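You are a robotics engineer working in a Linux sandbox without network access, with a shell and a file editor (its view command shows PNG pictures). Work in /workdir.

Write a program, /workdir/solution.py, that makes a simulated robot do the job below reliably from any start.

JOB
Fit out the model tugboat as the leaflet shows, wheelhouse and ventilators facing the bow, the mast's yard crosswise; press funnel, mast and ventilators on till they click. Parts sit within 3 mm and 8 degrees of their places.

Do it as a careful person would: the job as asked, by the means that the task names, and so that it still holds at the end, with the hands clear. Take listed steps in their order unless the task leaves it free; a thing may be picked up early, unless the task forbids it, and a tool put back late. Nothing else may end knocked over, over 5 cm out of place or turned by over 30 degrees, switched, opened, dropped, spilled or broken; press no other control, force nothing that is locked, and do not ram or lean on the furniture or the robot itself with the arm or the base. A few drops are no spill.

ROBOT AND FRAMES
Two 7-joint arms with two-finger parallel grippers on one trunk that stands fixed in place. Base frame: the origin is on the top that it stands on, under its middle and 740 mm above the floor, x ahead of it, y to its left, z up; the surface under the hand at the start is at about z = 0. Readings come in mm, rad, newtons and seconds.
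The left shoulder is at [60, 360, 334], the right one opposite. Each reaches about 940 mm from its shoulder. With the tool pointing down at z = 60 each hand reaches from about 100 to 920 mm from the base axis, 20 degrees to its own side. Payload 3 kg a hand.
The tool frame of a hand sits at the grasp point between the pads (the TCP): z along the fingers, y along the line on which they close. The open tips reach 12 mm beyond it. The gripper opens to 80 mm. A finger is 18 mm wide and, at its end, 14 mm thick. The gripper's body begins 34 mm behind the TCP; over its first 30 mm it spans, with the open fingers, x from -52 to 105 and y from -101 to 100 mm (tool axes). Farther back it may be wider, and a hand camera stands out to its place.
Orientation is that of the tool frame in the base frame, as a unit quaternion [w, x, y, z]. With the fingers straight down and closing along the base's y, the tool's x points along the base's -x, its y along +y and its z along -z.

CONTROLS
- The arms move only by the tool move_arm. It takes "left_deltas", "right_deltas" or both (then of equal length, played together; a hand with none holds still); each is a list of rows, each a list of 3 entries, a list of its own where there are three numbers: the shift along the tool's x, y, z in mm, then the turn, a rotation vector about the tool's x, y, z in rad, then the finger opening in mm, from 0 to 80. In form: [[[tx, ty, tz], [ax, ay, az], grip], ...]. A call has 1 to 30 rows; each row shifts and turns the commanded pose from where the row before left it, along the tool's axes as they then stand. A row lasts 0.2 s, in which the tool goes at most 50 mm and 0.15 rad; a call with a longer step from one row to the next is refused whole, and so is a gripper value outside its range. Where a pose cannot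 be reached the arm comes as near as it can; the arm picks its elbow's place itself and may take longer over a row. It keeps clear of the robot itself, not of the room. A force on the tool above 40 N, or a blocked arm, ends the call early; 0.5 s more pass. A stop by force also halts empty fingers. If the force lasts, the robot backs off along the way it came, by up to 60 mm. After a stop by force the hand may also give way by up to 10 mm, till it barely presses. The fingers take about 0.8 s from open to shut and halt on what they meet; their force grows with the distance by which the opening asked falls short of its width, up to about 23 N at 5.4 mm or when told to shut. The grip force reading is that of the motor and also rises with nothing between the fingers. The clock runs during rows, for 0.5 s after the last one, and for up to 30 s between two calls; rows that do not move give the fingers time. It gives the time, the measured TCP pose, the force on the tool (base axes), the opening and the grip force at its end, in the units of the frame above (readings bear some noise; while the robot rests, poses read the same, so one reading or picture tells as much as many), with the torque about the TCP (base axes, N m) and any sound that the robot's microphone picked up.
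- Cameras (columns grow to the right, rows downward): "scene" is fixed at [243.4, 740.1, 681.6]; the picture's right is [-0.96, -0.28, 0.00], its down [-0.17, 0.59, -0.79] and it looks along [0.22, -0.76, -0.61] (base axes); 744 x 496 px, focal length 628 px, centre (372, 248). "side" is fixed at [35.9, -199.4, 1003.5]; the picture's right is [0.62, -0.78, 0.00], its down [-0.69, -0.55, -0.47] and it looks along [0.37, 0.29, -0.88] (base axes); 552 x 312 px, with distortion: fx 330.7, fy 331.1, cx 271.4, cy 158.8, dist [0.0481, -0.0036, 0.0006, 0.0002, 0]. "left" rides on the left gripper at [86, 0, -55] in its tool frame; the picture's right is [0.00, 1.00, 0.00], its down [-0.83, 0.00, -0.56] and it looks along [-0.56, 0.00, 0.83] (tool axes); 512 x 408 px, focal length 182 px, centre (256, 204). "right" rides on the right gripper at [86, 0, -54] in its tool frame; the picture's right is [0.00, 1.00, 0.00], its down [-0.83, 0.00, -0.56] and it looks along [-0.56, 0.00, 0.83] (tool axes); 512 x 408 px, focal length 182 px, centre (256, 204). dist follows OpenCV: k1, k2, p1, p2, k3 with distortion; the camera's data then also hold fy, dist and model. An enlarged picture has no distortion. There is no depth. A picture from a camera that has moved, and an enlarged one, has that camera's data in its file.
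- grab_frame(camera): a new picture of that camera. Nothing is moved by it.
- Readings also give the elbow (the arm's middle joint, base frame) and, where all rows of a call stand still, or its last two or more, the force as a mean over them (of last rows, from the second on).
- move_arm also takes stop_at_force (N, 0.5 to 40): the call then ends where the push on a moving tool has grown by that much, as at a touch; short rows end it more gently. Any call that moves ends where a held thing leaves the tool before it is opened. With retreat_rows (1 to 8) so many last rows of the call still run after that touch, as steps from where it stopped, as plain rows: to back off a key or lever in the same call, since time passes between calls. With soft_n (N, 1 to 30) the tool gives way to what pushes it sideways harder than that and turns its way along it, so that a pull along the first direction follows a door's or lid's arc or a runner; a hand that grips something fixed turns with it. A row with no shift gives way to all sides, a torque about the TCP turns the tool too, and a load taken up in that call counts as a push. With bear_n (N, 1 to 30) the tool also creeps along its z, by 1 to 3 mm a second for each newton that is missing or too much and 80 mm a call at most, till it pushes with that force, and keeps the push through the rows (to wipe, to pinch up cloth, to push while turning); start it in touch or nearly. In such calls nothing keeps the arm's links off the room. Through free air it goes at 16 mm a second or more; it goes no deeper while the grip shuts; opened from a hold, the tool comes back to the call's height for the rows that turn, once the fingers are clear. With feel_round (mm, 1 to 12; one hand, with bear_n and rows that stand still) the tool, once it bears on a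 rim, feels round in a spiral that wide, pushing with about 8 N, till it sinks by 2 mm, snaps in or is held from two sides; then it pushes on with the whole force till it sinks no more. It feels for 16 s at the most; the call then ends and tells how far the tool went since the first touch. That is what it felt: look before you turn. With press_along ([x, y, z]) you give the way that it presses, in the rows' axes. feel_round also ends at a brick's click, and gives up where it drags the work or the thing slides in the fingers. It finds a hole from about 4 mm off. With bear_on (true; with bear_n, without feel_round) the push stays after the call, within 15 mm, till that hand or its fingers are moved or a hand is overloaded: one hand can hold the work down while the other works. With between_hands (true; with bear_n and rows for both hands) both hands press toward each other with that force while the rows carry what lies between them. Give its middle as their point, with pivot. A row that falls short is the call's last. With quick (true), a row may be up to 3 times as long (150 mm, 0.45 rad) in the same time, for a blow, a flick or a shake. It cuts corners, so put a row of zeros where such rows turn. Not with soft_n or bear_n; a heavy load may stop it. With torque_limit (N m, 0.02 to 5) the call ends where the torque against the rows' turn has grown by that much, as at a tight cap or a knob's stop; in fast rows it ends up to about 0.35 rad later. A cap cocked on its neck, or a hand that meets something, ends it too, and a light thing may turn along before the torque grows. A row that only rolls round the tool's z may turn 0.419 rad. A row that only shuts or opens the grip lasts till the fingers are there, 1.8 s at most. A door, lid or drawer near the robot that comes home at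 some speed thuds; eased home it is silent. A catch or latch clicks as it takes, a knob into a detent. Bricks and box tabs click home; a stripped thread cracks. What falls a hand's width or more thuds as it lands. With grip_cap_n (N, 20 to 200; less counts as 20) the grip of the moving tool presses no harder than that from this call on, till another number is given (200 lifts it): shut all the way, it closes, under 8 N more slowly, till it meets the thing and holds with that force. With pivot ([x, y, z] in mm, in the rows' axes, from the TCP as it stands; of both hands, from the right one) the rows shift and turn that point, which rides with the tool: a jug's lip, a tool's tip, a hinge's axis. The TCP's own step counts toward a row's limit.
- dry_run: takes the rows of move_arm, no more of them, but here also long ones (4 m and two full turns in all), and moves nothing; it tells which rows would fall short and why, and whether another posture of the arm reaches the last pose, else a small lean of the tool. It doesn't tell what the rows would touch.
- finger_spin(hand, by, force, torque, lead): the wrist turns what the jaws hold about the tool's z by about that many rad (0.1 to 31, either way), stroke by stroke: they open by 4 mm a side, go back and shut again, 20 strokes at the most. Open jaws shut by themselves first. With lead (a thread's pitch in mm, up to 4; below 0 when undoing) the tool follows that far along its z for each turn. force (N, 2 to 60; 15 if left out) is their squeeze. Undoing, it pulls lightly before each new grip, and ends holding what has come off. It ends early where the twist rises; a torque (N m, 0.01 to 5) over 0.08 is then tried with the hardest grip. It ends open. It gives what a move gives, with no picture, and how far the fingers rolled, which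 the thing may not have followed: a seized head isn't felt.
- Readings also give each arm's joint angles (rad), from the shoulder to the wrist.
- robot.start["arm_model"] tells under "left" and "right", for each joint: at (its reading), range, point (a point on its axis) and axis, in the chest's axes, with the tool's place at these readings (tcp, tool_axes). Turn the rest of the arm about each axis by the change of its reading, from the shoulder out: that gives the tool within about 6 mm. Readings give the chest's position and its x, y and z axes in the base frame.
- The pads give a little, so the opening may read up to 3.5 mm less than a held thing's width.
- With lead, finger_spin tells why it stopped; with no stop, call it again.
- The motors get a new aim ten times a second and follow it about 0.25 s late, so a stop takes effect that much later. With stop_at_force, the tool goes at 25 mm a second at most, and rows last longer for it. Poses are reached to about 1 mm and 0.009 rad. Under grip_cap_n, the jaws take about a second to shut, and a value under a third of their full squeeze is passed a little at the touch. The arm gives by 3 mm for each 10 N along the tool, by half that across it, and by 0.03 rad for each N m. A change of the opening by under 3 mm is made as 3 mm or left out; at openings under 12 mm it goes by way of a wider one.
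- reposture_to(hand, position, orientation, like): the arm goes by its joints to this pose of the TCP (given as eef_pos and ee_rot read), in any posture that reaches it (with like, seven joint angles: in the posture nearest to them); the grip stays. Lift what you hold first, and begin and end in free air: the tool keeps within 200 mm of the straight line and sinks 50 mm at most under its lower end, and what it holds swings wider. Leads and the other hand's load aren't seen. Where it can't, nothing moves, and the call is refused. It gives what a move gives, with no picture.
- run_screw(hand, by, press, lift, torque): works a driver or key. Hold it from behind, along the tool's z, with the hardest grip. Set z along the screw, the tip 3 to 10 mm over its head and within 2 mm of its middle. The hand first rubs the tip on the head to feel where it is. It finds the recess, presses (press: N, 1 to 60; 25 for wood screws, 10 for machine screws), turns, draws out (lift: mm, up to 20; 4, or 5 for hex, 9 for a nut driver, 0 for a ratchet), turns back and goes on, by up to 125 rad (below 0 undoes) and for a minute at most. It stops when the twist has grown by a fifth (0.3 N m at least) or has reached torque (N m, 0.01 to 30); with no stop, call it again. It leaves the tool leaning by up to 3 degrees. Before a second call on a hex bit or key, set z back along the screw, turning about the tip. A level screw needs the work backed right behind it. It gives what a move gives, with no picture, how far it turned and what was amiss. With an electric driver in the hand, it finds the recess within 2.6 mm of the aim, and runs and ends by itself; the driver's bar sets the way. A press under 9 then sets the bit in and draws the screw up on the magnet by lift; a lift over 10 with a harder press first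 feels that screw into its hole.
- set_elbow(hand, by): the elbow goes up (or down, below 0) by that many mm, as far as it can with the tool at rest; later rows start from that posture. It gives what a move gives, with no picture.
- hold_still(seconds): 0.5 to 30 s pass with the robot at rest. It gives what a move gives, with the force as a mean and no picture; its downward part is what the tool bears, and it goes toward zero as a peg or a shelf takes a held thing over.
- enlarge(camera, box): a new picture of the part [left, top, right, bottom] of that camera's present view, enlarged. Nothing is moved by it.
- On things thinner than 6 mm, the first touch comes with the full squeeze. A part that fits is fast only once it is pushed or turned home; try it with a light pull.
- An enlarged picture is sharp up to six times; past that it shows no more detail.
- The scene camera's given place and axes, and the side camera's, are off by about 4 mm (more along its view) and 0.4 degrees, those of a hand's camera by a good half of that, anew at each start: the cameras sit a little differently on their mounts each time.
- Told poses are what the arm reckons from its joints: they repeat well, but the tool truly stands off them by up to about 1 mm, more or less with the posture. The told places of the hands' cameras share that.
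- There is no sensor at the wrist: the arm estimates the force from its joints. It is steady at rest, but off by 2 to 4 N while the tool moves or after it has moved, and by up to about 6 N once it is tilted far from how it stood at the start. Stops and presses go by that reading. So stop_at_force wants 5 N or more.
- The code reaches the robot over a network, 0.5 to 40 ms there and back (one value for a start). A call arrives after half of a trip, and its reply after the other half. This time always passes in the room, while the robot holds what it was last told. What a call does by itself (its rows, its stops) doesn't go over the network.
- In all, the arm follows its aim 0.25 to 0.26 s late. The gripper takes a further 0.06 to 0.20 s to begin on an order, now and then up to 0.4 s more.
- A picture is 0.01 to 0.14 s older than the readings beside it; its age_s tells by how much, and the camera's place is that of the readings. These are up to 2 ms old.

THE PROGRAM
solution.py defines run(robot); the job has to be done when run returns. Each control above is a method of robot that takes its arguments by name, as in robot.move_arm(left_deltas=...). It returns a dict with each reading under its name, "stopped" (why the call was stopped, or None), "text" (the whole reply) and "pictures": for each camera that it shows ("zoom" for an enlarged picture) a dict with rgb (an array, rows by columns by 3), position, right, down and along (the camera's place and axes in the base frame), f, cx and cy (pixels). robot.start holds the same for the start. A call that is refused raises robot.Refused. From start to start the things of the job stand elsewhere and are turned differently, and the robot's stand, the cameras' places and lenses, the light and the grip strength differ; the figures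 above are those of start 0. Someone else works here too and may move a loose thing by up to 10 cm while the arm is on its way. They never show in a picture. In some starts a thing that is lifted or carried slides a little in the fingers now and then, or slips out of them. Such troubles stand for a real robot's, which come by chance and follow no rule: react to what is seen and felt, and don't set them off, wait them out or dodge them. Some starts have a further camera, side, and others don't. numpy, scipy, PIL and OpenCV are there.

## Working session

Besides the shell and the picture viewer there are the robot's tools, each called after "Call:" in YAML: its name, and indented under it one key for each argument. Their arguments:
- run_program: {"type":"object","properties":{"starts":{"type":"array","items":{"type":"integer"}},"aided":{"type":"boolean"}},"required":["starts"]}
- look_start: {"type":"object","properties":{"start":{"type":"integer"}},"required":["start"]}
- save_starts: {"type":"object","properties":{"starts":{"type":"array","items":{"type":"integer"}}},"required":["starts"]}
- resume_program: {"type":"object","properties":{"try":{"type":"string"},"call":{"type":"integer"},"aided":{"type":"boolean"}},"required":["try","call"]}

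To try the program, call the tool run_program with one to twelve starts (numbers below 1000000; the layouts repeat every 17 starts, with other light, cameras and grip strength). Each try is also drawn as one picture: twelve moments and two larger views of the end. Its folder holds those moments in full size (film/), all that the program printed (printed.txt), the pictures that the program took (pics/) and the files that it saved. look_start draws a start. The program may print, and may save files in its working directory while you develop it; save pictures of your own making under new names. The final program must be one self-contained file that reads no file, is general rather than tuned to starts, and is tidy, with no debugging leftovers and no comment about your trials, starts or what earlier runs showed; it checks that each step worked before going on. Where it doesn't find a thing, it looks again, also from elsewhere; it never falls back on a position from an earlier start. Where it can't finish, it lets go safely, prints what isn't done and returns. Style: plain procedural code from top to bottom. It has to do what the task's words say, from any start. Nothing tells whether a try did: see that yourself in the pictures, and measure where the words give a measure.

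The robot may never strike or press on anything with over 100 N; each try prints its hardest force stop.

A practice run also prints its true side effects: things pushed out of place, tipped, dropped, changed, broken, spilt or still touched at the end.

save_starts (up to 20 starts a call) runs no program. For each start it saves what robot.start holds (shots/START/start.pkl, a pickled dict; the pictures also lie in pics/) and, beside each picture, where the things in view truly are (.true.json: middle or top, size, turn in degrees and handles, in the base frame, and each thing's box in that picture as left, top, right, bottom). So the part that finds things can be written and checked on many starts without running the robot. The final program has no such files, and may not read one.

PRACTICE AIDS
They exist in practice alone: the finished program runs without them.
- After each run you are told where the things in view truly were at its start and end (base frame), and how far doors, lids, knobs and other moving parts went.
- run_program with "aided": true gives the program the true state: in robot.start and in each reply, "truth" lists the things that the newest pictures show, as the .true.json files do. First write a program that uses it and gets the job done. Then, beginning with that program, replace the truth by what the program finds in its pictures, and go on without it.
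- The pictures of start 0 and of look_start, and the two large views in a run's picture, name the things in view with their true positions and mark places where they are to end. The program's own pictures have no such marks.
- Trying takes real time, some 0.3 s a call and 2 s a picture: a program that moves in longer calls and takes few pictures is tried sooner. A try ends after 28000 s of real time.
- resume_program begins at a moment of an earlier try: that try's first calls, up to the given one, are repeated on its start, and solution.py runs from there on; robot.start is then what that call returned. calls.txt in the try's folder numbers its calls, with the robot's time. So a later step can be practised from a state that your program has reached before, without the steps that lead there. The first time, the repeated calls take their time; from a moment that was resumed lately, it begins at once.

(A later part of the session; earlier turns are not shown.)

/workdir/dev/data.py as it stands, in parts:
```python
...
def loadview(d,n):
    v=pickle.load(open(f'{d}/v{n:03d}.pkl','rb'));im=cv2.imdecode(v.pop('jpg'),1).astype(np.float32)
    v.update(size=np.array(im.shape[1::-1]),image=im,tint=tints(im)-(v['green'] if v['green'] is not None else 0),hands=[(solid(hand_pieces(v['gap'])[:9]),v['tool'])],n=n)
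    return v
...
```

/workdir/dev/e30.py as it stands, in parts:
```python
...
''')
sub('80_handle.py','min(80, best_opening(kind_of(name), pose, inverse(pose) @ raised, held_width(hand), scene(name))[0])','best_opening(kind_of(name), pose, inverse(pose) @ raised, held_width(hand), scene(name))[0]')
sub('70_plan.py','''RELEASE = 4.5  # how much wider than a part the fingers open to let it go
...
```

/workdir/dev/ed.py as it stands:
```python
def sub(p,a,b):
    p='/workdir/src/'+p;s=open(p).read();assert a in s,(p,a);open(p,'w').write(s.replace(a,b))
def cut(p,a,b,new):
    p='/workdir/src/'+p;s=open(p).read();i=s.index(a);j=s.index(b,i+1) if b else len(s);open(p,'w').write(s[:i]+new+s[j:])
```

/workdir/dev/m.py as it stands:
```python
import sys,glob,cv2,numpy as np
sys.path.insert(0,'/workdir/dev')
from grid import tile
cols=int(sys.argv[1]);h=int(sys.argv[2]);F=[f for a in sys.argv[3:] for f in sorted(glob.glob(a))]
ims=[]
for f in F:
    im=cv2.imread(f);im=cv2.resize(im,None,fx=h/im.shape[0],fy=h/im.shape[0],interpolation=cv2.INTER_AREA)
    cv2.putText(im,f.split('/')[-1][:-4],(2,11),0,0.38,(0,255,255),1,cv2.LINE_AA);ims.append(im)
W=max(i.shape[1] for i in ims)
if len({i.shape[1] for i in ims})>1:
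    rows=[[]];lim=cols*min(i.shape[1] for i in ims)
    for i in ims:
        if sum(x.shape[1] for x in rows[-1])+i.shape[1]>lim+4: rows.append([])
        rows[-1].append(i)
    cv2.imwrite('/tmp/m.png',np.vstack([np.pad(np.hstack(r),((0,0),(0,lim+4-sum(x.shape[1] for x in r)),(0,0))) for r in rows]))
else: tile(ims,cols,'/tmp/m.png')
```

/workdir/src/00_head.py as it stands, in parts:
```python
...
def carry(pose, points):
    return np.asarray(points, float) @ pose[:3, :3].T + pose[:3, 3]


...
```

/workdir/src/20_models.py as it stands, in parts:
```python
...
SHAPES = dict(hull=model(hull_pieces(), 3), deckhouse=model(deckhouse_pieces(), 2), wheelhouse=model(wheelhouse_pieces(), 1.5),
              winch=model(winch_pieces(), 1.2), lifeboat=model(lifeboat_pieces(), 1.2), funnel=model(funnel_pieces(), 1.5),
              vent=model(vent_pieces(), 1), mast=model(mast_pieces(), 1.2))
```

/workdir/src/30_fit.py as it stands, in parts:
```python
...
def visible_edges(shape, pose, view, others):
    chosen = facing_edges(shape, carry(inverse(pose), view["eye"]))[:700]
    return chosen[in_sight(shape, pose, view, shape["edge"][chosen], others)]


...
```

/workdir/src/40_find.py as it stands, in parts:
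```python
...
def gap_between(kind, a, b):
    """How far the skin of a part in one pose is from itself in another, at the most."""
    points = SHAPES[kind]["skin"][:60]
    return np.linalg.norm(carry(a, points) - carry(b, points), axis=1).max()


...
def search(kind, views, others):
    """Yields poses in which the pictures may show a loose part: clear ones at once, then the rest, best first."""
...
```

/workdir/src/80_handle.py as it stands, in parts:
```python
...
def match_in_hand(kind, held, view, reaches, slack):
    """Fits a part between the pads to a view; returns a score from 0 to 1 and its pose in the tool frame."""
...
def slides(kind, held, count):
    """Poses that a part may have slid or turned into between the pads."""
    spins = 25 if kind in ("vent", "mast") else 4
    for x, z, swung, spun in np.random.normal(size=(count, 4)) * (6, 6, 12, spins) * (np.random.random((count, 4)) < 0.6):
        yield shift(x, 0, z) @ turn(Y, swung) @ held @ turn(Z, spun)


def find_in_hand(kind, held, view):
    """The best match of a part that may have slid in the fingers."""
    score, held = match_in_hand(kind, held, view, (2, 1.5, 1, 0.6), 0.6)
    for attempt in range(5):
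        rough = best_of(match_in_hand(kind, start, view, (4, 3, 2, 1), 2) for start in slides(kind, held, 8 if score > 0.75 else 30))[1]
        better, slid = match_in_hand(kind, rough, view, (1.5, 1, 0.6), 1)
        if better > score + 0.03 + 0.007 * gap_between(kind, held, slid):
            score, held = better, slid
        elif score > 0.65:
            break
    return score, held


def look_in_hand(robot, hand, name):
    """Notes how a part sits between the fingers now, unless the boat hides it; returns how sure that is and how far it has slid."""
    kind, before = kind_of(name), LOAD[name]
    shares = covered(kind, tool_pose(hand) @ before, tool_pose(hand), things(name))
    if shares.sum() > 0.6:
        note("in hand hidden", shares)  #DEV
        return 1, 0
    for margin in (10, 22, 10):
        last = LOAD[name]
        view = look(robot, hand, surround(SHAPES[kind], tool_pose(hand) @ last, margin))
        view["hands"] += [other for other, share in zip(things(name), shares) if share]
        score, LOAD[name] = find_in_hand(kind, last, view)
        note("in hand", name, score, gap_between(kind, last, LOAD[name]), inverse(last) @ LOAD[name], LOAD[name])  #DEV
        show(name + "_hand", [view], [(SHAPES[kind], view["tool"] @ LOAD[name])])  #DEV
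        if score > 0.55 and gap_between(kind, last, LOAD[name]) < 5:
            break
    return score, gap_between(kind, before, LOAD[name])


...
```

```bash
cd /workdir; grep -v "~ \|home_in\|carrier" runs/028_start122/log.txt | cut -c1-210 | sed -n 1,90p
```

```text
1136 mount left [ 85.48   0.32 -51.53] 0.53
1139 board [354.75  -7.3    0.  ] -0.00 hull 310.86 [408.28  -7.99  76.  ] -0.01 0.58
1161 mount right [ 83.63   2.07 -52.81] 0.51
1164 board [353.27  -9.83   0.  ] 0.00 hull 316.19 [406.82  -9.31  76.  ] -0.01 0.54
1202 leaflet 0.78 [166.7 -21.7 0.0|0.0 0.0 1.4]
1220 inspect lifeboat 0.79 [305.8 -38.1 9.1|0.4 0.4 -133.1]
1236 inspect winch 0.68 [286.1 -211.2 9.0|-0.1 -0.2 -41.9]
1328 inspect mast 0.62 [204.8 -284.1 16.7|-90.7 -57.4 -90.6]
1362 inspect vent 2 0.71 [422.3 -154.5 82.4|27.2 -93.4 -77.1]
1375 inspect vent 2 0.73 [422.3 -154.6 81.8|27.2 -93.4 -77.0]
1386 move vent 2 None
1418 SETBACK vent 2 no arm gets there
1428 inspect vent 2 0.71 [422.1 -154.6 82.0|27.2 -93.2 -77.1]
1438 move vent 2 None
1461 before taking 0.84 0.68 [-0.5 0.2 0.4|-0.1 -0.2 -0.0]
1466 near vent 2 0.84 [-0.1 -0.6 -0.2|-0.3 0.1 -0.1]
1474 grasp off [-0.1 0.4 0.7|-0.1 0.4 -0.2]
1481 SETBACK vent 2 it is not between the fingers as it should be
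1493 inspect vent 2 0.75 [425.4 -152.0 81.9|32.9 -90.2 -73.2]
1502 move vent 2 None
1539 SETBACK vent 2 no arm gets there
1547 inspect vent 2 0.76 [425.6 -152.0 81.8|32.9 -90.3 -72.9]
1556 move vent 2 None
1576 before taking 0.84 0.85 [0.4 -0.2 -0.1|0.0 0.1 0.0]
1582 near vent 2 0.87 [-0.3 -1.2 0.2|-0.6 0.2 -0.1]
1593 ! mov l t914.6 [424.6 -150.3 96.5|-36.2 -144.3 -0.6] F [-1.7  0.1 -0.3] g 26.90 {'stop_at_force': 8} row 14 (left hand): the force on the tool changed by as much as was asked; the commanded pose n 
1607 grasp off [0.1 0.3 -3.4|0.1 -0.3 -0.1]
1618 in hand vent 2 0.84 1.56 [-0.2 0.6 -0.3|-1.2 1.3 -3.1] [-9.4 0.4 12.5|-42.0 54.5 -68.6]
1637 in hand vent 2 0.80 0.68 [0.2 0.3 0.1|-0.5 -0.3 0.4] [-9.2 0.3 12.3|-42.4 54.7 -67.9]
1646 ! mov l t939.0 [251.9 53.9 30.9|-121.9 -105.1 -36.1] F [-1.1 -1.9  0.5] g 10.80 {'stop_at_force': 6} row 9 (left hand): the force on the tool changed by as much as was asked; the commanded pose no 
1689 inspect vent 2 0.79 [254.7 49.2 15.5|-34.0 -113.4 -121.2]
1729 move vent 2 {'cost': '2.53', 'grasp': '[3.4 7.6 13.8|63.3 -97.5 42.8]', 'width': '13', 'opening': '27', 'goal': '[410.5 -108.3 75.6|0.2 0.2 -150.0]', 'hand': 'right', 'final': 'False'}
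1785 before taking 0.79 0.63 [0.5 -0.3 2.7|-0.1 -0.2 -0.0]
1790 near vent 2 0.87 [-0.3 -0.8 -0.2|-0.8 0.5 -0.6]
1799 grasp off [-0.1 0.1 -0.2|-0.1 0.1 -0.1]
1808 in hand vent 2 0.79 8.42 [-4.3 -6.9 1.4|-15.7 5.7 -2.1] [-5.3 1.1 20.1|-74.9 109.6 -35.1]
1810 in hand vent 2 0.71 0.24 [-0.2 -0.1 -0.1|-0.3 0.3 -0.5] [-5.3 1.2 20.3|-75.5 109.7 -35.3]
1841 in hand vent 2 0.82 0.20 [-0.1 -0.1 -0.1|-0.3 0.1 -0.2] [-5.3 1.2 20.5|-75.8 109.8 -35.3]
1851 ! mov r t1032.4 [411.8 -120.7 93.5|-87.5 -103.7 -42.7] F [ 0.6 -1.4 -2.3] g 12.90 {'stop_at_force': 6} row 9 (right hand): the force on the tool changed by as much as was asked; the commanded pose n 
1888 inspect vent 2 0.62 [410.5 -116.7 75.7|0.5 -0.4 -157.6]
1905 move vent 2 {'cost': '1.49', 'grasp': '[0.4 0.7 14.4|85.1 -147.3 8.3]', 'width': '13', 'opening': '27', 'goal': '[411.2 -108.2 75.4|-0.2 -0.2 180.0]', 'hand': 'left', 'final': 'False'}
1932 before taking 0.80 0.55 [-0.0 -0.3 0.0|0.0 -0.0 -0.3]
1937 near vent 2 0.83 [0.1 -0.1 -0.2|-0.2 -0.0 0.1]
1946 grasp off [0.6 0.1 0.5|-0.0 -0.0 -0.2]
1955 in hand vent 2 0.89 0.51 [0.3 0.4 -0.2|0.2 -0.6 -0.2] [-3.1 -0.0 13.9|-85.0 146.7 -8.1]
1963 in hand vent 2 0.84 0.16 [-0.0 0.0 -0.1|-0.1 0.2 0.0] [-3.1 -0.0 14.0|-85.1 146.9 -8.2]
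1973 ! mov l t1094.5 [411.1 -107.8 93.2|-150.4 -87.0 -15.6] F [-2.1  0.6 -0.6] g 11.90 {'stop_at_force': 6} row 8 (left hand): the force on the tool changed by as much as was asked; the commanded pose no 
1993 ! rep l t1102.9 [370.2 -108.4 219.3|127.2 127.2 0.2] F [-2.7 -0.1  0.6] g 26.90   heard: thud
1999 inspect vent 2 0.14 [399.2 -128.2 76.6|6.6 3.4 15.4]
2052 leaflet 0.78 [166.6 -21.6 0.0|0.0 0.0 1.3]
2069 inspect vent 2 0.73 [238.2 -110.6 15.4|-79.7 66.7 -97.8]
2111 move vent 2 {'cost': '2.14', 'grasp': '[3.6 -8.2 10.9|-88.9 57.9 84.7]', 'width': '13', 'opening': '27', 'goal': '[265.5 136.7 15.5|-83.9 32.2 -47.8]', 'hand': 'left', 'final': 'False'}
2159 before taking 0.81 0.54 [-0.0 -0.0 -0.6|0.0 -0.1 0.0]
2163 near vent 2 0.84 [-0.1 0.3 0.5|-1.4 -0.5 -0.1]
2173 grasp off [-0.4 -0.5 -0.9|0.1 -0.0 0.0]
2183 in hand vent 2 0.83 0.56 [0.2 -0.3 0.4|-0.1 -0.5 0.6] [10.6 -0.0 10.0|88.1 -58.5 -84.8]
2205 in hand vent 2 0.81 0.26 [-0.1 0.1 0.2|-0.0 0.1 -0.1] [10.3 -0.0 10.1|88.2 -58.4 -84.8]
2217 ! mov l t1208.0 [275.0 140.8 26.0|59.1 -164.7 -21.2] F [ 0.3  1.6 -0.1] g 11.50 {'stop_at_force': 6} row 9 (left hand): the force on the tool changed by as much as was asked; the commanded pose no 
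2255 inspect vent 2 0.70 [264.0 136.6 15.4|-90.3 21.3 -58.4]
2264 move vent 2 {'cost': '2.45', 'grasp': '[3.4 -7.6 13.9|-63.9 -98.0 -42.7]', 'width': '13', 'opening': '27', 'goal': '[409.8 -108.4 75.4|0.1 -0.2 0.0]', 'hand': 'right', 'final': 'False'}
2292 before taking 0.80 0.59 [-0.8 -0.2 2.8|0.1 -0.1 0.0]
2298 near vent 2 0.85 [-0.3 0.8 -0.8|0.0 0.3 0.7]
2308 grasp off [0.6 -0.7 -0.7|0.1 0.2 -0.2]
2318 in hand vent 2 0.74 12.16 [-5.4 9.1 4.6|22.1 8.4 2.4] [-2.1 -1.3 21.6|79.4 115.3 31.3]
2320 in hand vent 2 0.73 0.29 [-0.2 -0.1 -0.2|-0.2 0.3 -0.1] [-2.3 -1.5 21.7|79.3 115.5 31.7]
2354 in hand vent 2 0.78 0.42 [-0.4 0.0 -0.1|-0.2 0.7 0.1] [-2.3 -1.8 21.9|79.3 115.8 32.4]
2365 ! mov r t1281.3 [416.9 -120.5 94.4|-78.9 -116.4 -32.1] F [ 1.  -0.9  0.3] g 12.90 {'stop_at_force': 6} row 9 (right hand): the force on the tool changed by as much as was asked; the commanded pose n 
2389 inspect vent 2 0.76 [417.2 -117.0 81.7|-69.0 -39.5 -14.1]
2432 move vent 2 {'cost': '1.38', 'grasp': '[4.6 -5.9 11.3|-101.9 49.4 92.1]', 'width': '13', 'opening': '27', 'goal': '[273.4 130.4 15.5|-88.8 -23.8 -47.2]', 'hand': 'right', 'final': 'False'}
2486 before taking 0.83 0.65 [1.2 0.5 -1.8|0.1 -0.2 0.0]
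2491 near vent 2 0.84 [-0.2 0.4 0.1|-0.1 -0.0 -0.0]
2501 grasp off [-0.4 -0.5 -0.4|-0.2 -0.0 -0.2]
2513 in hand vent 2 0.77 1.88 [0.9 -1.0 1.1|-2.4 -1.9 -2.9] [9.9 -0.1 7.4|101.0 -45.8 -96.3]
2538 in hand vent 2 0.74 0.35 [-0.2 0.1 0.2|-0.0 0.2 -0.3] [9.6 -0.1 7.6|101.3 -45.5 -96.3]
2552 ! mov r t1353.8 [274.9 140.2 22.9|-108.9 142.1 -5.6] F [-1.6 -0.8  0. ] g 11.90 {'stop_at_force': 6} row 9 (right hand): the force on the tool changed by as much as was asked; the commanded pose n 
2575 inspect vent 2 0.75 [272.0 130.4 15.5|-87.1 -35.7 -57.8]
2618 move vent 2 {'cost': '2.88', 'grasp': '[7.2 -4.3 13.7|-29.7 -108.1 -20.4]', 'width': '13', 'opening': '27', 'goal': '[408.8 -110.1 75.8|0.1 -0.2 -59.8]', 'hand': 'right', 'final': 'False'}
2670 before taking 0.82 0.74 [-0.5 -0.7 2.8|-0.1 0.0 -0.0]
2675 near vent 2 0.84 [-0.3 0.2 -0.7|-0.1 -0.4 0.9]
2687 grasp off [-0.4 -0.3 -0.1|-0.2 -0.0 -0.2]
2697 in hand vent 2 0.80 2.15 [-0.9 0.7 1.0|3.7 2.6 4.8] [-8.1 0.2 13.6|36.6 110.5 20.9]
2727 in hand vent 2 0.81 0.18 [0.1 0.0 0.1|0.1 -0.3 0.0] [-8.0 0.3 13.5|36.7 110.2 20.7]
2740 ! mov r t1433.0 [408.0 -118.4 88.7|-91.8 -82.7 -57.2] F [ 0.8 -1.  -1.7] g 12.20 {'stop_at_force': 6} row 9 (right hand): the force on the tool changed by as much as was asked; the commanded pose n 
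2780 inspect vent 2 0.66 [409.0 -109.2 75.9|-0.0 -0.1 -58.4]
2788 move vent 2 {'cost': '2.37', 'grasp': '[0.0 -0.0 16.0|-166.3 68.9 0.1]', 'width': '13', 'opening': '27', 'goal': '[396.1 -46.3 101.5|-0.0 -0.2 90.0]', 'hand': 'right', 'final': 'True'}
2822 before taking 0.80 0.64 [1.9 -2.6 -0.0|-0.0 -0.0 -0.4]
2827 near vent 2 0.81 [0.2 -0.3 -0.8|-0.9 -0.7 -0.1]
2834 grasp off [-0.6 0.2 0.6|0.2 -0.0 -0.3]
2846 in hand vent 2 0.73 1.72 [-0.5 1.2 0.6|1.3 -0.7 -3.6] [-0.6 -0.5 14.9|-167.0 63.2 0.3]
2878 in hand vent 2 0.72 0.28 [-0.2 -0.1 -0.1|-0.6 0.2 -0.3] [-0.6 -0.3 14.9|-167.7 63.0 0.3]
```

```bash
cd /workdir && awk '($1>=1838 && $1<=1890)||($1>=1960 && $1<=2000)||($1>=2350 && $1<=2390)||($1>=2725 && $1<=2781)' runs/028_start122/log.txt | cut -c1-170; ls runs/028_start122/*.jpg | sed 's/.*\///' | tr '\n' ' '
```

```text
1839 ~ rep r t1027.0 [411.2 -121.2 142.8|-87.9 -102.9 -43.4] F [ 0.4 -1.3 -1.8] g 12.90   
1840 ~ mov r t1027.7 [410.4 -120.9 141.9|-87.7 -103.0 -43.3] F [ 0.6 -0.8 -2. ] g 12.90 {'stop_at_force': 15}  
1841 in hand vent 2 0.82 0.20 [-0.1 -0.1 -0.1|-0.3 0.1 -0.2] [-5.3 1.2 20.5|-75.8 109.8 -35.3]
1847 ~ mov r t1030.0 [411.0 -120.8 102.6|-88.0 -103.5 -42.9] F [ 1.4 -0.6 -1.9] g 12.90 {'stop_at_force': 8}  
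1851 ! mov r t1032.4 [411.8 -120.7 93.5|-87.5 -103.7 -42.7] F [ 0.6 -1.4 -2.3] g 12.90 {'stop_at_force': 6} row 9 (right hand): the force on the tool changed by as much a
1853 ~ mov r t1033.1 [411.8 -120.7 93.4|-87.3 -103.7 -42.7] F [-0.1 -1.3  0.4] g 12.90   
1856 ~ mov r t1034.6 [411.7 -120.7 92.5|-87.3 -103.7 -42.7] F [ 0.7  0.1 -1.5] g 27.60   
1858 ~ mov r t1035.3 [411.7 -120.9 96.7|-87.3 -103.7 -42.7] F [ 0.3 -0.7 -1.4] g 27.60   
1863 ~ mov r t1037.9 [417.1 -159.7 128.1|-87.3 -103.7 -42.8] F [ 1.5 -0.4 -2.9] g 27.60 {'stop_at_force': 15}  
1865 ~ mov r t1039.2 [417.9 -159.6 141.9|-87.3 -103.8 -42.7] F [ 0.8  0.3 -2.9] g 27.60   
1867 ~ rep r t1040.5 [412.6 -216.1 253.9|-54.1 -137.2 -51.2] F [ 1.4 -0.8 -0.9] g 27.60   
1869 ~ rep r t1041.8 [372.8 -304.3 326.1|-22.0 -166.2 -37.7] F [ 0.2 -0.2 -1.2] g 27.60   
1871 ~ rep r t1043.2 [305.1 -410.1 380.4|0.2 -180.0 -0.5] F [ 0.4  0.3 -0.9] g 27.60   
1872 ~ mov r t1043.9 [305.2 -409.9 380.3|-0.0 -179.9 0.5] F [ 0.9  0.1 -0.8] g 27.60 {'stop_at_force': 15}  
1874 ~ mov r t1045.2 [303.7 -409.8 529.3|0.0 179.9 -0.5] F [-0.4  0.1 -1.4] g 27.60   
1876 ~ mov l t1046.5 [304.1 410.6 379.8|0.2 179.9 -0.4] F [-2.4  0.8 -1. ] g 25.90   
1878 ~ rep l t1048.2 [409.7 292.2 373.8|-46.4 -173.7 -1.1] F [-1.9 -0.1 -1.3] g 25.90   
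1881 ~ rep l t1049.5 [447.9 99.4 321.2|-89.9 -155.7 -1.6] F [-1.9 -0.6  0.5] g 25.90   
1882 ~ rep l t1051.1 [369.6 -109.3 219.7|127.2 127.2 -0.2] F [-0.7  1.1 -0.6] g 25.90   
1884 ~ mov l t1051.8 [369.5 -108.3 219.5|127.2 127.2 0.0] F [-0.7  0.9 -1.6] g 25.90 {'stop_at_force': 15}  
1886 ~ mov l t1053.2 [450.6 -108.3 219.2|-127.2 -127.2 0.2] F [-4.4  0.7 -0.9] g 25.90   
1888 inspect vent 2 0.62 [410.5 -116.7 75.7|0.5 -0.4 -157.6]
1889 carrier hull 0.94 [0.0 -0.8 -0.3|-0.0 0.1 -0.1] lean 0.20 75.65
1962 ~ mov l t1090.2 [411.5 -108.0 140.0|-150.5 -87.1 -15.7] F [-2.9 -1.2  1.1] g 11.90 {'stop_at_force': 15}  
1963 in hand vent 2 0.84 0.16 [-0.0 0.0 -0.1|-0.1 0.2 0.0] [-3.1 -0.0 14.0|-85.1 146.9 -8.2]
1968 ~ mov l t1092.5 [410.8 -108.2 99.1|-150.3 -86.7 -16.1] F [-1.2  0.6 -1. ] g 11.90 {'stop_at_force': 8}  
1973 ! mov l t1094.5 [411.1 -107.8 93.2|-150.4 -87.0 -15.6] F [-2.1  0.6 -0.6] g 11.90 {'stop_at_force': 6} row 8 (left hand): the force on the tool changed by as much as
1975 ~ mov l t1095.3 [411.1 -107.8 93.2|-150.5 -87.1 -15.7] F [-1.6 -1.5  0.7] g 11.90   
1979 ~ mov l t1096.8 [411.4 -107.7 93.4|-150.6 -87.1 -15.6] F [-0.2 -1.2  1.4] g 26.60   
1982 ~ mov l t1097.5 [411.4 -107.7 93.4|-150.6 -87.1 -15.6] F [-0.2 -1.2  1.4] g 26.60   
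1988 ~ mov l t1100.3 [406.2 -115.9 141.3|-150.6 -87.1 -15.6] F [-1.8 -0.2 -0.8] g 26.90 {'stop_at_force': 15}  
1991 ~ mov l t1101.7 [406.2 -116.0 171.1|-150.6 -87.1 -15.6] F [-1.5  0.5 -1.7] g 26.90   
1993 ! rep l t1102.9 [370.2 -108.4 219.3|127.2 127.2 0.2] F [-2.7 -0.1  0.6] g 26.90   heard: thud
1994 ~ mov l t1103.7 [370.3 -108.4 219.1|127.5 127.1 0.2] F [-2.7  0.1  0.8] g 26.90 {'stop_at_force': 15}  
1997 ~ mov l t1105.1 [450.8 -108.0 219.9|-127.1 -127.3 0.4] F [-2.  -1.6 -1.7] g 26.90   
1999 inspect vent 2 0.14 [399.2 -128.2 76.6|6.6 3.4 15.4]
2351 ~ rep r t1276.0 [416.8 -120.6 142.7|-79.1 -115.9 -31.8] F [ 0.5 -0.1 -1.7] g 12.90   
2353 ~ mov r t1276.8 [415.1 -120.7 142.7|-79.5 -115.0 -32.0] F [ 1.2 -0.4 -1. ] g 12.90 {'stop_at_force': 15}  
2354 in hand vent 2 0.78 0.42 [-0.4 0.0 -0.1|-0.2 0.7 0.1] [-2.3 -1.8 21.9|79.3 115.8 32.4]
2359 ~ mov r t1279.0 [416.9 -120.0 102.4|-79.2 -115.7 -32.9] F [-0.1 -0.4 -1.4] g 12.90 {'stop_at_force': 8}  
2365 ! mov r t1281.3 [416.9 -120.5 94.4|-78.9 -116.4 -32.1] F [ 1.  -0.9  0.3] g 12.90 {'stop_at_force': 6} row 9 (right hand): the force on the tool changed by as much a
2368 ~ mov r t1282.1 [416.9 -120.5 94.4|-78.9 -116.4 -32.3] F [ 0.1 -0.8  2.7] g 12.90   
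2371 ~ mov r t1283.6 [416.8 -120.5 93.3|-78.9 -116.4 -32.3] F [ 0.2 -0.3 -0.8] g 28.00   
2372 ~ mov r t1284.3 [416.8 -120.5 96.6|-78.9 -116.4 -32.3] F [ 0.7  0.8 -0.8] g 28.00   
2377 ~ mov r t1287.1 [428.8 -152.9 132.0|-78.9 -116.4 -32.3] F [ 1.3 -0.3 -2.5] g 28.00 {'stop_at_force': 15}  
2379 ~ mov r t1288.3 [428.6 -153.0 146.7|-79.0 -116.3 -32.3] F [ 0.6 -0.1 -2. ] g 28.00   
2382 ~ rep r t1290.2 [452.9 -148.3 212.3|-0.0 -160.0 -0.0] F [-0.3  1.9 -1.3] g 28.00   
2384 ~ mov r t1290.9 [454.0 -148.2 211.1|-0.2 -159.9 -0.0] F [-0.3  1.4 -1.8] g 28.00 {'stop_at_force': 15}  
2387 ~ mov r t1292.3 [452.2 -68.4 212.1|-0.3 -159.8 0.2] F [ 0.7 -0.2 -1.1] g 28.00   
2389 inspect vent 2 0.76 [417.2 -117.0 81.7|-69.0 -39.5 -14.1]
2390 carrier hull 0.94 [-1.7 1.4 0.2|-0.0 0.1 0.2] lean 0.19 75.80
2726 ~ mov r t1428.0 [408.6 -118.9 138.7|-92.7 -82.7 -57.2] F [ 0.6 -0.7 -2. ] g 12.20 {'stop_at_force': 15}  
2727 in hand vent 2 0.81 0.18 [0.1 0.0 0.1|0.1 -0.3 0.0] [-8.0 0.3 13.5|36.7 110.2 20.7]
2732 ~ mov r t1430.4 [407.7 -118.5 99.0|-92.7 -82.7 -57.2] F [ 0.8 -1.4 -1.4] g 12.20 {'stop_at_force': 8}  
2740 ! mov r t1433.0 [408.0 -118.4 88.7|-91.8 -82.7 -57.2] F [ 0.8 -1.  -1.7] g 12.20 {'stop_at_force': 6} row 9 (right hand): the force on the tool changed by as much as
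2742 ~ mov r t1433.7 [407.9 -118.4 88.6|-91.7 -82.8 -57.4] F [ 0.  -1.1  1.1] g 12.20   
2746 ~ mov r t1435.0 [407.5 -119.1 88.8|-92.3 -82.9 -56.9] F [-2.7 -3.   2.7] g 26.60   
2747 ~ mov r t1435.8 [407.8 -117.4 90.9|-91.7 -82.3 -57.5] F [ 0.7 -0.8 -3. ] g 26.90   
2752 ~ mov r t1438.5 [405.1 -162.9 112.0|-91.6 -82.4 -57.5] F [ 0.9 -0.3 -2.4] g 26.90 {'stop_at_force': 15}  
2755 ~ mov r t1440.0 [404.8 -162.9 141.6|-91.9 -82.3 -57.4] F [ 0.6 -1.  -2. ] g 26.90   
2757 ~ rep r t1441.4 [394.7 -205.6 249.6|-56.9 -123.7 -63.2] F [ 0.1 -1.7 -2.2] g 26.90   
2759 ~ rep r t1442.9 [358.8 -293.8 315.9|-23.0 -160.6 -45.6] F [ 0.2  0.4 -2.4] g 26.90   
2761 ~ rep r t1444.3 [304.4 -409.3 380.4|0.2 179.9 0.0] F [ 0.5  0.3 -1.1] g 26.90   
2762 ~ mov r t1445.0 [305.8 -410.5 379.3|0.2 180.0 0.0] F [-0.2 -0.3 -1. ] g 26.90 {'stop_at_force': 15}  
2764 ~ mov r t1446.3 [305.3 -410.3 531.1|0.2 179.9 0.0] F [-0.6  0.2 -1.7] g 26.90   
2766 ~ mov l t1447.7 [304.6 410.3 380.8|0.2 -179.9 -0.2] F [-1.3 -1.   0.2] g 19.60   
2769 ~ rep l t1449.3 [409.9 290.0 375.5|-46.4 -173.7 -1.3] F [-3.4 -0.3  0.6] g 19.60   
2771 ~ rep l t1450.7 [447.9 97.0 321.0|-89.6 -156.0 -1.8] F [-3.5 -0.6 -1.2] g 19.60   
2774 ~ rep l t1452.2 [368.9 -110.9 219.8|-127.1 -127.3 -0.2] F [-2.   0.2  0.1] g 19.60   
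2775 ~ mov l t1453.0 [368.8 -111.0 219.7|127.1 127.5 0.0] F [-2.   0.   0.2] g 19.60 {'stop_at_force': 15}  
2778 ~ mov l t1454.3 [450.2 -110.7 218.8|-127.4 -127.0 0.4] F [-2.6 -0.1 -1.6] g 19.60   
2780 inspect vent 2 0.66 [409.0 -109.2 75.9|-0.0 -0.1 -58.4]
2780 carrier hull 0.94 [1.9 -2.8 -0.2|0.0 -0.1 -0.2] lean 0.18 75.58
s018_lifeboat_inspect.jpg s020_winch_inspect.jpg s022_mast_inspect.jpg s024_vent2_carrier.jpg s024_vent2_inspect.jpg s026_vent2_carrier.jpg s026_vent2_inspect.jpg s028_vent2_carrier.jpg s028_vent2_inspect.jpg s029_vent2_take.jpg s030_vent2_near.jpg s031_vent2_open.jpg s033_vent2_carrier.jpg s033_vent2_inspect.jpg s035_vent2_carrier.jpg s035_vent2_inspect.jpg s036_vent2_take.jpg s037_vent2_near.jpg s038_vent2_open.jpg s039_vent2_hand.jpg s040_vent2_hand.jpg s042_vent2_inspect.jpg s043_vent2_take.jpg s044_vent2_near.jpg s045_vent2_open.jpg s046_vent2_hand.jpg s047_vent2_hand.jpg s048_vent2_hand.jpg s050_vent2_carrier.jpg s050_vent2_inspect.jpg s051_vent2_take.jpg s052_vent2_near.jpg s053_vent2_open.jpg s054_vent2_hand.jpg s055_vent2_hand.jpg s057_vent2_inspect.jpg s071_vent2_inspect.jpg s072_vent2_take.jpg s073_vent2_near.jpg s074_vent2_open.jpg s075_vent2_hand.jpg s076_vent2_hand.jpg s078_vent2_inspect.jpg s079_vent2_take.jpg s080_vent2_near.jpg s081_vent2_open.jpg s082_vent2_hand.jpg s083_vent2_hand.jpg s084_vent2_hand.jpg s086_vent2_carrier.jpg s086_vent2_inspect.jpg s087_vent2_take.jpg s088_vent2_near.jpg s089_vent2_open.jpg s090_vent2_hand.jpg s091_vent2_hand.jpg s093_vent2_inspect.jpg s094_vent2_take.jpg s095_vent2_near.jpg s096_vent2_open.jpg s097_vent2_hand.jpg s098_vent2_hand.jpg s100_vent2_carrier.jpg s100_vent2_inspect.jpg s101_vent2_take.jpg s102_vent2_near.jpg s103_vent2_open.jpg s104_vent2_hand.jpg s105_vent2_carrier.jpg s106_vent2_hand.jpg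 s107_vent2_carrier.jpg s108_vent2_hand.jpg s109_vent2_carrier.jpg s110_vent2_hand.jpg s111_vent2_hand.jpg s112_vent2_carrier.jpg s112_vent2_left.jpg 
```

```bash
cd /workdir/dev && python3 m.py 3 400 ../runs/028_start122/s045* ../runs/028_start122/s046* ../runs/028_start122/s048* ../runs/028_start122/s081* ../runs/028_start122/s082* ../runs/028_start122/s084*
```

```text
(no output)
```

View /tmp/m.png

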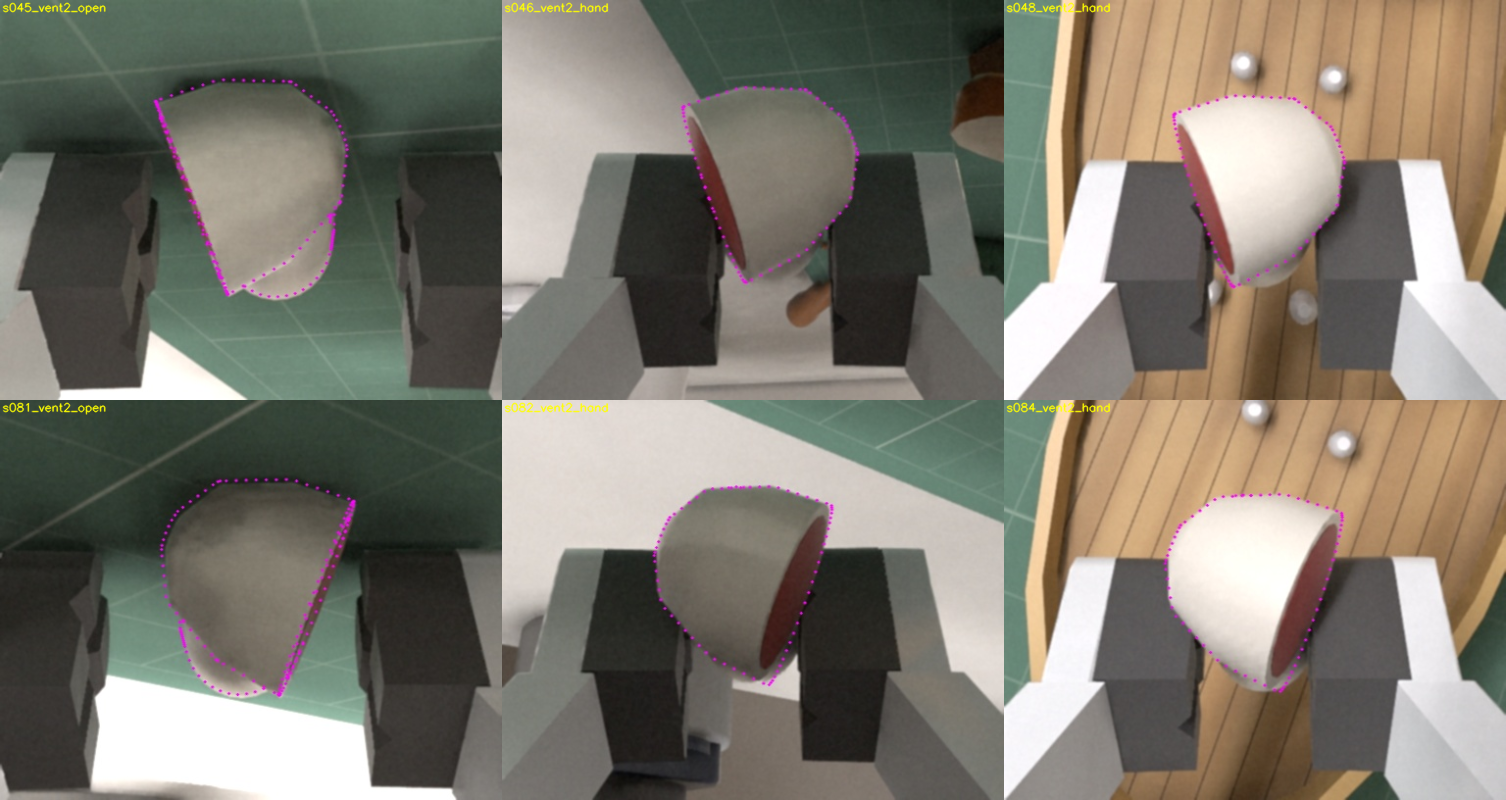

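```bash
cd /workdir/dev && cat data.py | head -30; cat > ih.py <<'EOF'
from lib import *
from data import loadview
import re
from multiprocessing import Pool
def cases():
    out=[]
    for d in sorted(glob.glob('/workdir/runs/02[2458]_start*')):
        S=sorted(glob.glob(d+'/s*_hand.jpg'))
        L=[l for l in open(d+'/log.txt') if ' in hand ' in l and 'hidden' not in l]
        if len(S)!=len(L): print('skip',d,len(S),len(L));continue
        for s,l in zip(S,L):
            m=re.search(r'in hand (\w+)( \d)? ([\d.]+) ([\d.]+) ',l)
            if m and float(m.group(4))>3: out.append((d,int(s.split('/')[-1][1:4]),m.group(1),float(m.group(3)),float(m.group(4))))
    return out
def one(c):
    d,n,kind,sc,gap=c;np.random.seed(0)
    raw=pickle.load(open(f'{d}/v{n:03d}.pkl','rb'));view=loadview(f'{d}/v{n:03d}.pkl')
    held=list(raw['load'].values())[0];shape=SHAPES[kind];tool=view['tool']
    shown=lambda p: shape['length'][visible_edges(shape,tool@p,view,[])].sum()
    s0,h0=match_in_hand(kind,held,view,(2,1.5,1,0.6),0.6)
    s1,h1=find_in_hand(kind,held,view)
    return '%s %d %s log %.2f %.1f | kept %.2f (%.1f) new %.2f (%.1f) shown %.0f %.0f ratio %.2f bulkmove %.1f'%(d[-12:],n,kind,sc,gap,s0,gap_between(kind,held,h0),s1,gap_between(kind,held,h1),shown(h0),shown(h1),shown(h1)/max(shown(h0),1),np.linalg.norm(carry(h1,(0,0,29))-carry(h0,(0,0,29))))
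if __name__=='__main__':
    C=cases();print(len(C))
    for r in Pool(2).imap(one,C): print(r,flush=True)
EOF
export OMP_NUM_THREADS=1 OPENBLAS_NUM_THREADS=1; timeout 500 python3 ih.py
```

```text
from lib import *
def loadview(d,n):
    v=pickle.load(open(f'{d}/v{n:03d}.pkl','rb'));im=cv2.imdecode(v.pop('jpg'),1).astype(np.float32)
    v.update(size=np.array(im.shape[1::-1]),image=im,tint=tints(im)-(v['green'] if v['green'] is not None else 0),hands=[(solid(hand_pieces(v['gap'])[:9]),v['tool'])],n=n)
    return v
def datasets(): return [os.path.dirname(f) for f in sorted(glob.glob('/workdir/runs/01[13]_*/index.pkl'))]
def overlay(view,items,others=(),h=150):
    im=np.ascontiguousarray(np.clip(255*(view["image"][:,:,::-1]/255.*1.15)**0.7,0,255).astype(np.uint8))
    for shape,pose in items:
        if pose is None: continue
        for u,v in project(view,carry(pose,shape["edge"][visible_edges(shape,pose,view,list(others))]))[0]:
            cv2.circle(im,(int(u*16),int(v*16)),16,(255,0,255),-1,cv2.LINE_AA,4)
    return cv2.resize(im,None,fx=h/408,fy=h/408,interpolation=cv2.INTER_AREA)
def label(im,t):
    cv2.putText(im,t,(2,11),0,0.38,(0,255,255),1,cv2.LINE_AA);return im
50multiprocessing.pool.RemoteTraceback: 
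"""
Traceback (most recent call last):
  File "/workdir/dev/ih.py", line 17, in one
    raw=pickle.load(open(f'{d}/v{n:03d}.pkl','rb'));view=loadview(f'{d}/v{n:03d}.pkl')
                                                         ~~~~~~~~^^^^^^^^^^^^^^^^^^^^^
TypeError: loadview() missing 1 required positional argument: 'n'
"""

The above exception was the direct cause of the following exception:

Traceback (most recent call last):
  File "/workdir/dev/ih.py", line 25, in <module>
    for r in Pool(2).imap(one,C): print(r,flush=True)
             ~~~~~~~~~~~~^^^^^^^
TypeError: loadview() missing 1 required positional argument: 'n'
```

```bash
cd /workdir/dev && sed -i "s/view=loadview(f'{d}\/v{n:03d}.pkl')/view=loadview(d,n)/" ih.py; export OMP_NUM_THREADS=1 OPENBLAS_NUM_THREADS=1; time timeout 500 python3 ih.py
```

```text
50
s/022_start1 196 winch log 0.79 13.4 | kept 0.35 (1.2) new 0.80 (13.7) shown 221 233 ratio 1.05 bulkmove 3.2
s/022_start1 234 winch log 0.75 3.6 | kept 0.75 (3.6) new 0.75 (3.6) shown 186 186 ratio 1.00 bulkmove 0.0
s/022_start1 298 mast log 0.72 13.2 | kept 0.23 (3.6) new 0.72 (13.3) shown 387 371 ratio 0.96 bulkmove 3.5
/022_start10 170 vent log 0.84 4.2 | kept 0.75 (3.4) new 0.84 (6.8) shown 89 82 ratio 0.91 bulkmove 0.2
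/022_start11 80 funnel log 0.76 6.3 | kept 0.29 (1.4) new 0.74 (6.5) shown 333 353 ratio 1.06 bulkmove 4.2
/022_start11 252 vent log 0.77 4.2 | kept 0.62 (1.1) new 0.77 (4.2) shown 86 97 ratio 1.12 bulkmove 3.7
/022_start11 259 vent log 0.80 5.7 | kept 0.54 (0.9) new 0.80 (5.7) shown 97 98 ratio 1.01 bulkmove 2.5
/022_start11 267 vent log 0.82 3.5 | kept 0.81 (3.5) new 0.81 (3.5) shown 104 104 ratio 1.00 bulkmove 0.0
s/022_start6 112 vent log 0.61 6.3 | kept 0.54 (0.1) new 0.54 (0.1) shown 163 163 ratio 1.00 bulkmove 0.0
s/022_start6 114 vent log 0.78 6.2 | kept 0.47 (0.4) new 0.78 (6.2) shown 96 163 ratio 1.70 bulkmove 2.9
s/022_start6 123 vent log 0.70 8.3 | kept 0.52 (0.2) new 0.70 (8.3) shown 162 132 ratio 0.81 bulkmove 0.9
s/022_start6 125 vent log 0.74 8.6 | kept 0.34 (0.7) new 0.74 (8.6) shown 136 163 ratio 1.20 bulkmove 0.6
s/022_start6 130 vent log 0.59 8.9 | kept 0.49 (0.1) new 0.59 (8.6) shown 163 131 ratio 0.80 bulkmove 1.1
s/022_start6 133 vent log 0.77 8.9 | kept 0.41 (0.2) new 0.77 (8.9) shown 96 163 ratio 1.69 bulkmove 1.2
s/022_start6 142 vent log 0.65 9.6 | kept 0.49 (0.3) new 0.64 (10.2) shown 163 134 ratio 0.82 bulkmove 3.0
s/022_start6 144 vent log 0.68 12.2 | kept 0.32 (0.9) new 0.70 (11.9) shown 129 163 ratio 1.27 bulkmove 3.7
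s/022_start6 233 mast log 0.80 3.0 | kept 0.62 (1.5) new 0.80 (3.0) shown 293 292 ratio 1.00 bulkmove 0.6
s/022_start7 143 mast log 0.76 3.7 | kept 0.76 (3.7) new 0.76 (3.7) shown 314 314 ratio 1.00 bulkmove 0.0
s/022_start7 152 mast log 0.71 4.1 | kept 0.71 (4.1) new 0.71 (4.1) shown 289 289 ratio 1.00 bulkmove 0.0
/024_start32 208 vent log 0.72 6.7 | kept 0.53 (4.1) new 0.73 (6.7) shown 168 164 ratio 0.98 bulkmove 2.0
/024_start32 268 winch log 0.76 12.8 | kept 0.40 (1.4) new 0.76 (12.8) shown 254 223 ratio 0.88 bulkmove 10.5
/024_start40 80 vent log 0.85 3.1 | kept 0.80 (3.3) new 0.80 (3.3) shown 91 91 ratio 1.00 bulkmove 0.0
/024_start44 68 funnel log 0.81 4.5 | kept 0.81 (4.5) new 0.81 (4.5) shown 348 348 ratio 1.00 bulkmove 0.0
/024_start44 71 funnel log 0.81 3.0 | kept 0.81 (3.0) new 0.81 (3.0) shown 351 351 ratio 1.00 bulkmove 0.0
/024_start44 155 mast log 0.79 3.2 | kept 0.79 (3.2) new 0.79 (3.2) shown 292 292 ratio 1.00 bulkmove 0.0
/024_start45 38 deckhouse log 0.14 3.9 | kept 0.14 (4.3) new 0.14 (4.3) shown 492 492 ratio 1.00 bulkmove 0.0
/024_start45 164 mast log 0.81 4.0 | kept 0.57 (1.5) new 0.81 (4.0) shown 297 292 ratio 0.98 bulkmove 3.4
/024_start45 183 mast log 0.74 4.6 | kept 0.49 (2.7) new 0.74 (4.6) shown 380 381 ratio 1.00 bulkmove 0.1
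/024_start45 199 mast log 0.74 7.4 | kept 0.48 (2.4) new 0.74 (7.4) shown 294 293 ratio 1.00 bulkmove 5.1
/024_start50 94 vent log 0.90 7.0 | kept 0.31 (1.3) new 0.90 (7.0) shown 98 96 ratio 0.98 bulkmove 6.2
/024_start50 102 vent log 0.80 5.0 | kept 0.53 (2.9) new 0.80 (5.1) shown 162 161 ratio 0.99 bulkmove 3.2
025_start107 84 funnel log 0.67 3.8 | kept 0.67 (3.8) new 0.67 (3.8) shown 88 88 ratio 1.00 bulkmove 0.0
025_start107 101 vent log 0.85 5.5 | kept 0.42 (1.0) new 0.85 (5.5) shown 90 84 ratio 0.94 bulkmove 4.1
025_start107 196 lifeboat log 0.84 3.8 | kept 0.84 (3.8) new 0.84 (3.8) shown 303 303 ratio 1.00 bulkmove 0.0
025_start109 171 lifeboat log 0.84 5.4 | kept 0.84 (5.4) new 0.84 (5.4) shown 359 359 ratio 1.00 bulkmove 0.0
025_start111 69 wheelhouse log 0.78 13.0 | kept 0.28 (2.4) new 0.78 (13.0) shown 329 346 ratio 1.05 bulkmove 8.3
025_start111 101 vent log 0.88 7.1 | kept 0.42 (2.1) new 0.88 (7.1) shown 90 100 ratio 1.12 bulkmove 0.1
025_start111 151 vent log 0.75 3.5 | kept 0.66 (2.2) new 0.75 (3.5) shown 159 160 ratio 1.01 bulkmove 0.9
025_start111 190 vent log 0.73 3.4 | kept 0.70 (3.1) new 0.70 (3.1) shown 159 159 ratio 1.00 bulkmove 0.0
025_start111 363 vent log 0.69 7.8 | kept 0.46 (0.2) new 0.69 (7.8) shown 172 155 ratio 0.90 bulkmove 1.5
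025_start111 410 vent log 0.82 3.7 | kept 0.62 (1.8) new 0.82 (3.7) shown 161 168 ratio 1.04 bulkmove 2.1
025_start111 432 winch log 0.70 3.4 | kept 0.64 (0.2) new 0.70 (3.3) shown 261 253 ratio 0.97 bulkmove 1.0
025_start111 433 winch log 0.73 3.1 | kept 0.73 (3.1) new 0.73 (3.1) shown 261 261 ratio 1.00 bulkmove 0.0
025_start111 449 lifeboat log 0.83 5.5 | kept 0.83 (5.6) new 0.83 (5.6) shown 318 318 ratio 1.00 bulkmove 0.0
025_start111 474 mast log 0.73 5.2 | kept 0.46 (1.2) new 0.73 (5.2) shown 282 287 ratio 1.02 bulkmove 1.3
025_start111 477 mast log 0.78 3.5 | kept 0.51 (1.6) new 0.78 (3.5) shown 287 290 ratio 1.01 bulkmove 1.8
025_start111 485 mast log 0.80 6.8 | kept 0.50 (1.9) new 0.80 (6.8) shown 253 247 ratio 0.98 bulkmove 5.3
025_start113 82 vent log 0.87 3.5 | kept 0.87 (3.5) new 0.87 (3.5) shown 96 96 ratio 1.00 bulkmove 0.0
028_start122 46 vent log 0.79 8.4 | kept 0.65 (2.1) new 0.77 (2.4) shown 137 164 ratio 1.20 bulkmove 1.1
028_start122 82 vent log 0.74 12.2 | kept 0.51 (2.4) new 0.73 (3.0) shown 130 159 ratio 1.22 bulkmove 1.3
real	0m18.175s
user	0m34.582s
sys	0m0.111s
```

```bash
cd /workdir/dev && grep -n "def find_in_hand" -A14 ../src/80_handle.py && cat > e32.py <<'EOF'
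from ed import *
cut('80_handle.py','def find_in_hand','def look_in_hand','''def worth(kind, score, slid, held, view):
    """What a match in a new pose counts against the old pose: less for a long way, or for putting edges out of sight."""
    shape, gap = SHAPES[kind], gap_between(kind, held, slid)
    new, old = (1 + shape["length"][visible_edges(shape, view["tool"] @ pose, view, [])].sum() for pose in (slid, held))
    return score * min(new / old, 1.25) ** min(0.7, gap / 12) - 0.03 - 0.007 * gap


def find_in_hand(kind, held, view):
    """The best match of a part that may have slid in the fingers."""
    score, held = match_in_hand(kind, held, view, (2, 1.5, 1, 0.6), 0.6)
    for attempt in range(5):
        rough = [match_in_hand(kind, start, view, (4, 3, 2, 1), 2) for start in slides(kind, held, 8 if score > 0.75 else 30)]
        better, slid = match_in_hand(kind, max(rough, key=lambda match: worth(kind, *match, held, view))[1], view, (1.5, 1, 0.6), 1)
        if worth(kind, better, slid, held, view) > score:
            score, held = better, slid
        elif score > 0.65:
            break
    return score, held


''')
EOF
cp ../src/80_handle.py /tmp/80_old.py; python3 e32.py; cat > ih2.py <<'EOF'
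from lib import *
from data import loadview
import re
from multiprocessing import Pool
def cases():
    out=[]
    for d in sorted(glob.glob('/workdir/runs/02[2458]_start*')):
        S=sorted(glob.glob(d+'/s*_hand.jpg'))
        L=[l for l in open(d+'/log.txt') if ' in hand ' in l and 'hidden' not in l]
        for s,l in zip(S,L):
            m=re.search(r'in hand (\w+)( \d)? ([\d.]+) ([\d.]+) ',l)
            out.append((d,int(s.split('/')[-1][1:4]),m.group(1),float(m.group(3)),float(m.group(4))))
    return out
def one(c):
    d,n,kind,sc,gap=c
    raw=pickle.load(open(f'{d}/v{n:03d}.pkl','rb'));view=loadview(d,n)
    held=list(raw['load'].values())[0];shape=SHAPES[kind];tool=view['tool']
    shown=lambda p: shape['length'][visible_edges(shape,tool@p,view,[])].sum()
    R=[]
    for seed in range(4 if gap>3 else 1):
        np.random.seed(seed);s1,h1=find_in_hand(kind,held,view);R.append((s1,gap_between(kind,held,h1),shown(h1)))
    if any(abs(r[1]-gap)>1.2 for r in R): return '%s %d %s log %.2f %.1f | '%(d[-12:],n,kind,sc,gap)+'  '.join('%.2f %.1f %.0f'%r for r in R)
if __name__=='__main__':
    C=cases();print(len(C))
    for r in Pool(2).imap(one,C):
        if r: print(r,flush=True)
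EOF
export OMP_NUM_THREADS=1 OPENBLAS_NUM_THREADS=1; time timeout 550 python3 ih2.py
```

```text
34:def find_in_hand(kind, held, view):
35-    """The best match of a part that may have slid in the fingers."""
36-    score, held = match_in_hand(kind, held, view, (2, 1.5, 1, 0.6), 0.6)
37-    for attempt in range(5):
38-        rough = best_of(match_in_hand(kind, start, view, (4, 3, 2, 1), 2) for start in slides(kind, held, 8 if score > 0.75 else 30))[1]
39-        better, slid = match_in_hand(kind, rough, view, (1.5, 1, 0.6), 1)
40-        if better > score + 0.03 + 0.007 * gap_between(kind, held, slid):
41-            score, held = better, slid
42-        elif score > 0.65:
43-            break
44-    return score, held
45-
46-
47-def look_in_hand(robot, hand, name):
48-    """Notes how a part sits between the fingers now, unless the boat hides it; returns how sure that is and how far it has slid."""
1429
s/022_start1 70 funnel log 0.80 0.0 | 0.83 13.6 210
/022_start10 170 vent log 0.84 4.2 | 0.83 3.3 138  0.77 9.7 123  0.84 4.1 81  0.83 4.0 81
/022_start10 286 winch log 0.57 0.5 | 0.62 6.4 304
/022_start10 302 winch log 0.44 0.5 | 0.60 14.6 281
/022_start10 303 winch log 0.40 0.1 | 0.53 16.6 276
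/022_start10 304 winch log 0.44 0.1 | 0.55 14.5 281
s/022_start6 112 vent log 0.61 6.3 | 0.54 0.1 163  0.54 0.1 163  0.54 0.1 163  0.54 0.1 163
s/022_start6 130 vent log 0.59 8.9 | 0.49 0.1 163  0.49 0.1 163  0.49 0.1 163  0.49 0.1 163
s/022_start6 142 vent log 0.65 9.6 | 0.49 0.3 163  0.65 7.4 144  0.49 0.3 163  0.49 0.3 163
s/022_start6 143 vent log 0.67 2.6 | 0.64 1.0 95
s/022_start7 66 funnel log 0.72 0.8 | 0.77 7.6 144
/024_start32 312 mast log 0.73 2.4 | 0.73 0.1 291
/024_start40 68 funnel log 0.66 2.6 | 0.65 1.3 254
/024_start44 125 winch log 0.82 0.2 | 0.33 11.8 261
/024_start45 38 deckhouse log 0.14 3.9 | 0.14 4.3 492  0.14 4.3 492  0.37 34.6 627  0.14 4.3 492
025_start103 66 funnel log 0.83 0.7 | 0.83 10.4 165
025_start103 70 funnel log 0.78 0.1 | 0.76 10.4 158
025_start106 68 funnel log 0.61 0.1 | 0.66 7.4 147
025_start107 82 funnel log 0.68 0.1 | 0.72 6.2 153
025_start111 84 funnel log 0.80 1.5 | 0.81 8.3 147
025_start111 91 funnel log 0.78 0.5 | 0.77 9.9 167
025_start111 363 vent log 0.69 7.8 | 0.69 7.8 155  0.69 7.8 155  0.46 0.2 172  0.69 7.8 155
025_start111 432 winch log 0.70 3.4 | 0.64 0.2 261  0.64 0.2 261  0.64 0.2 261  0.64 0.2 261
025_start111 474 mast log 0.73 5.2 | 0.73 5.2 287  0.70 4.0 291  0.73 5.2 287  0.70 4.4 292
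025_start113 82 vent log 0.87 3.5 | 0.88 1.2 148  0.87 3.5 96  0.88 1.2 148  0.88 1.2 148
025_start114 158 vent log 0.82 2.9 | 0.77 0.8 160
028_start122 46 vent log 0.79 8.4 | 0.77 2.4 164  0.77 2.5 164  0.77 2.5 164  0.75 5.7 165
028_start122 82 vent log 0.74 12.2 | 0.73 3.0 159  0.74 3.0 159  0.74 3.0 159  0.73 3.0 159
028_start122 83 vent log 0.73 0.3 | 0.75 12.7 159
real	7m15.527s
user	14m20.412s
sys	0m0.568s
```

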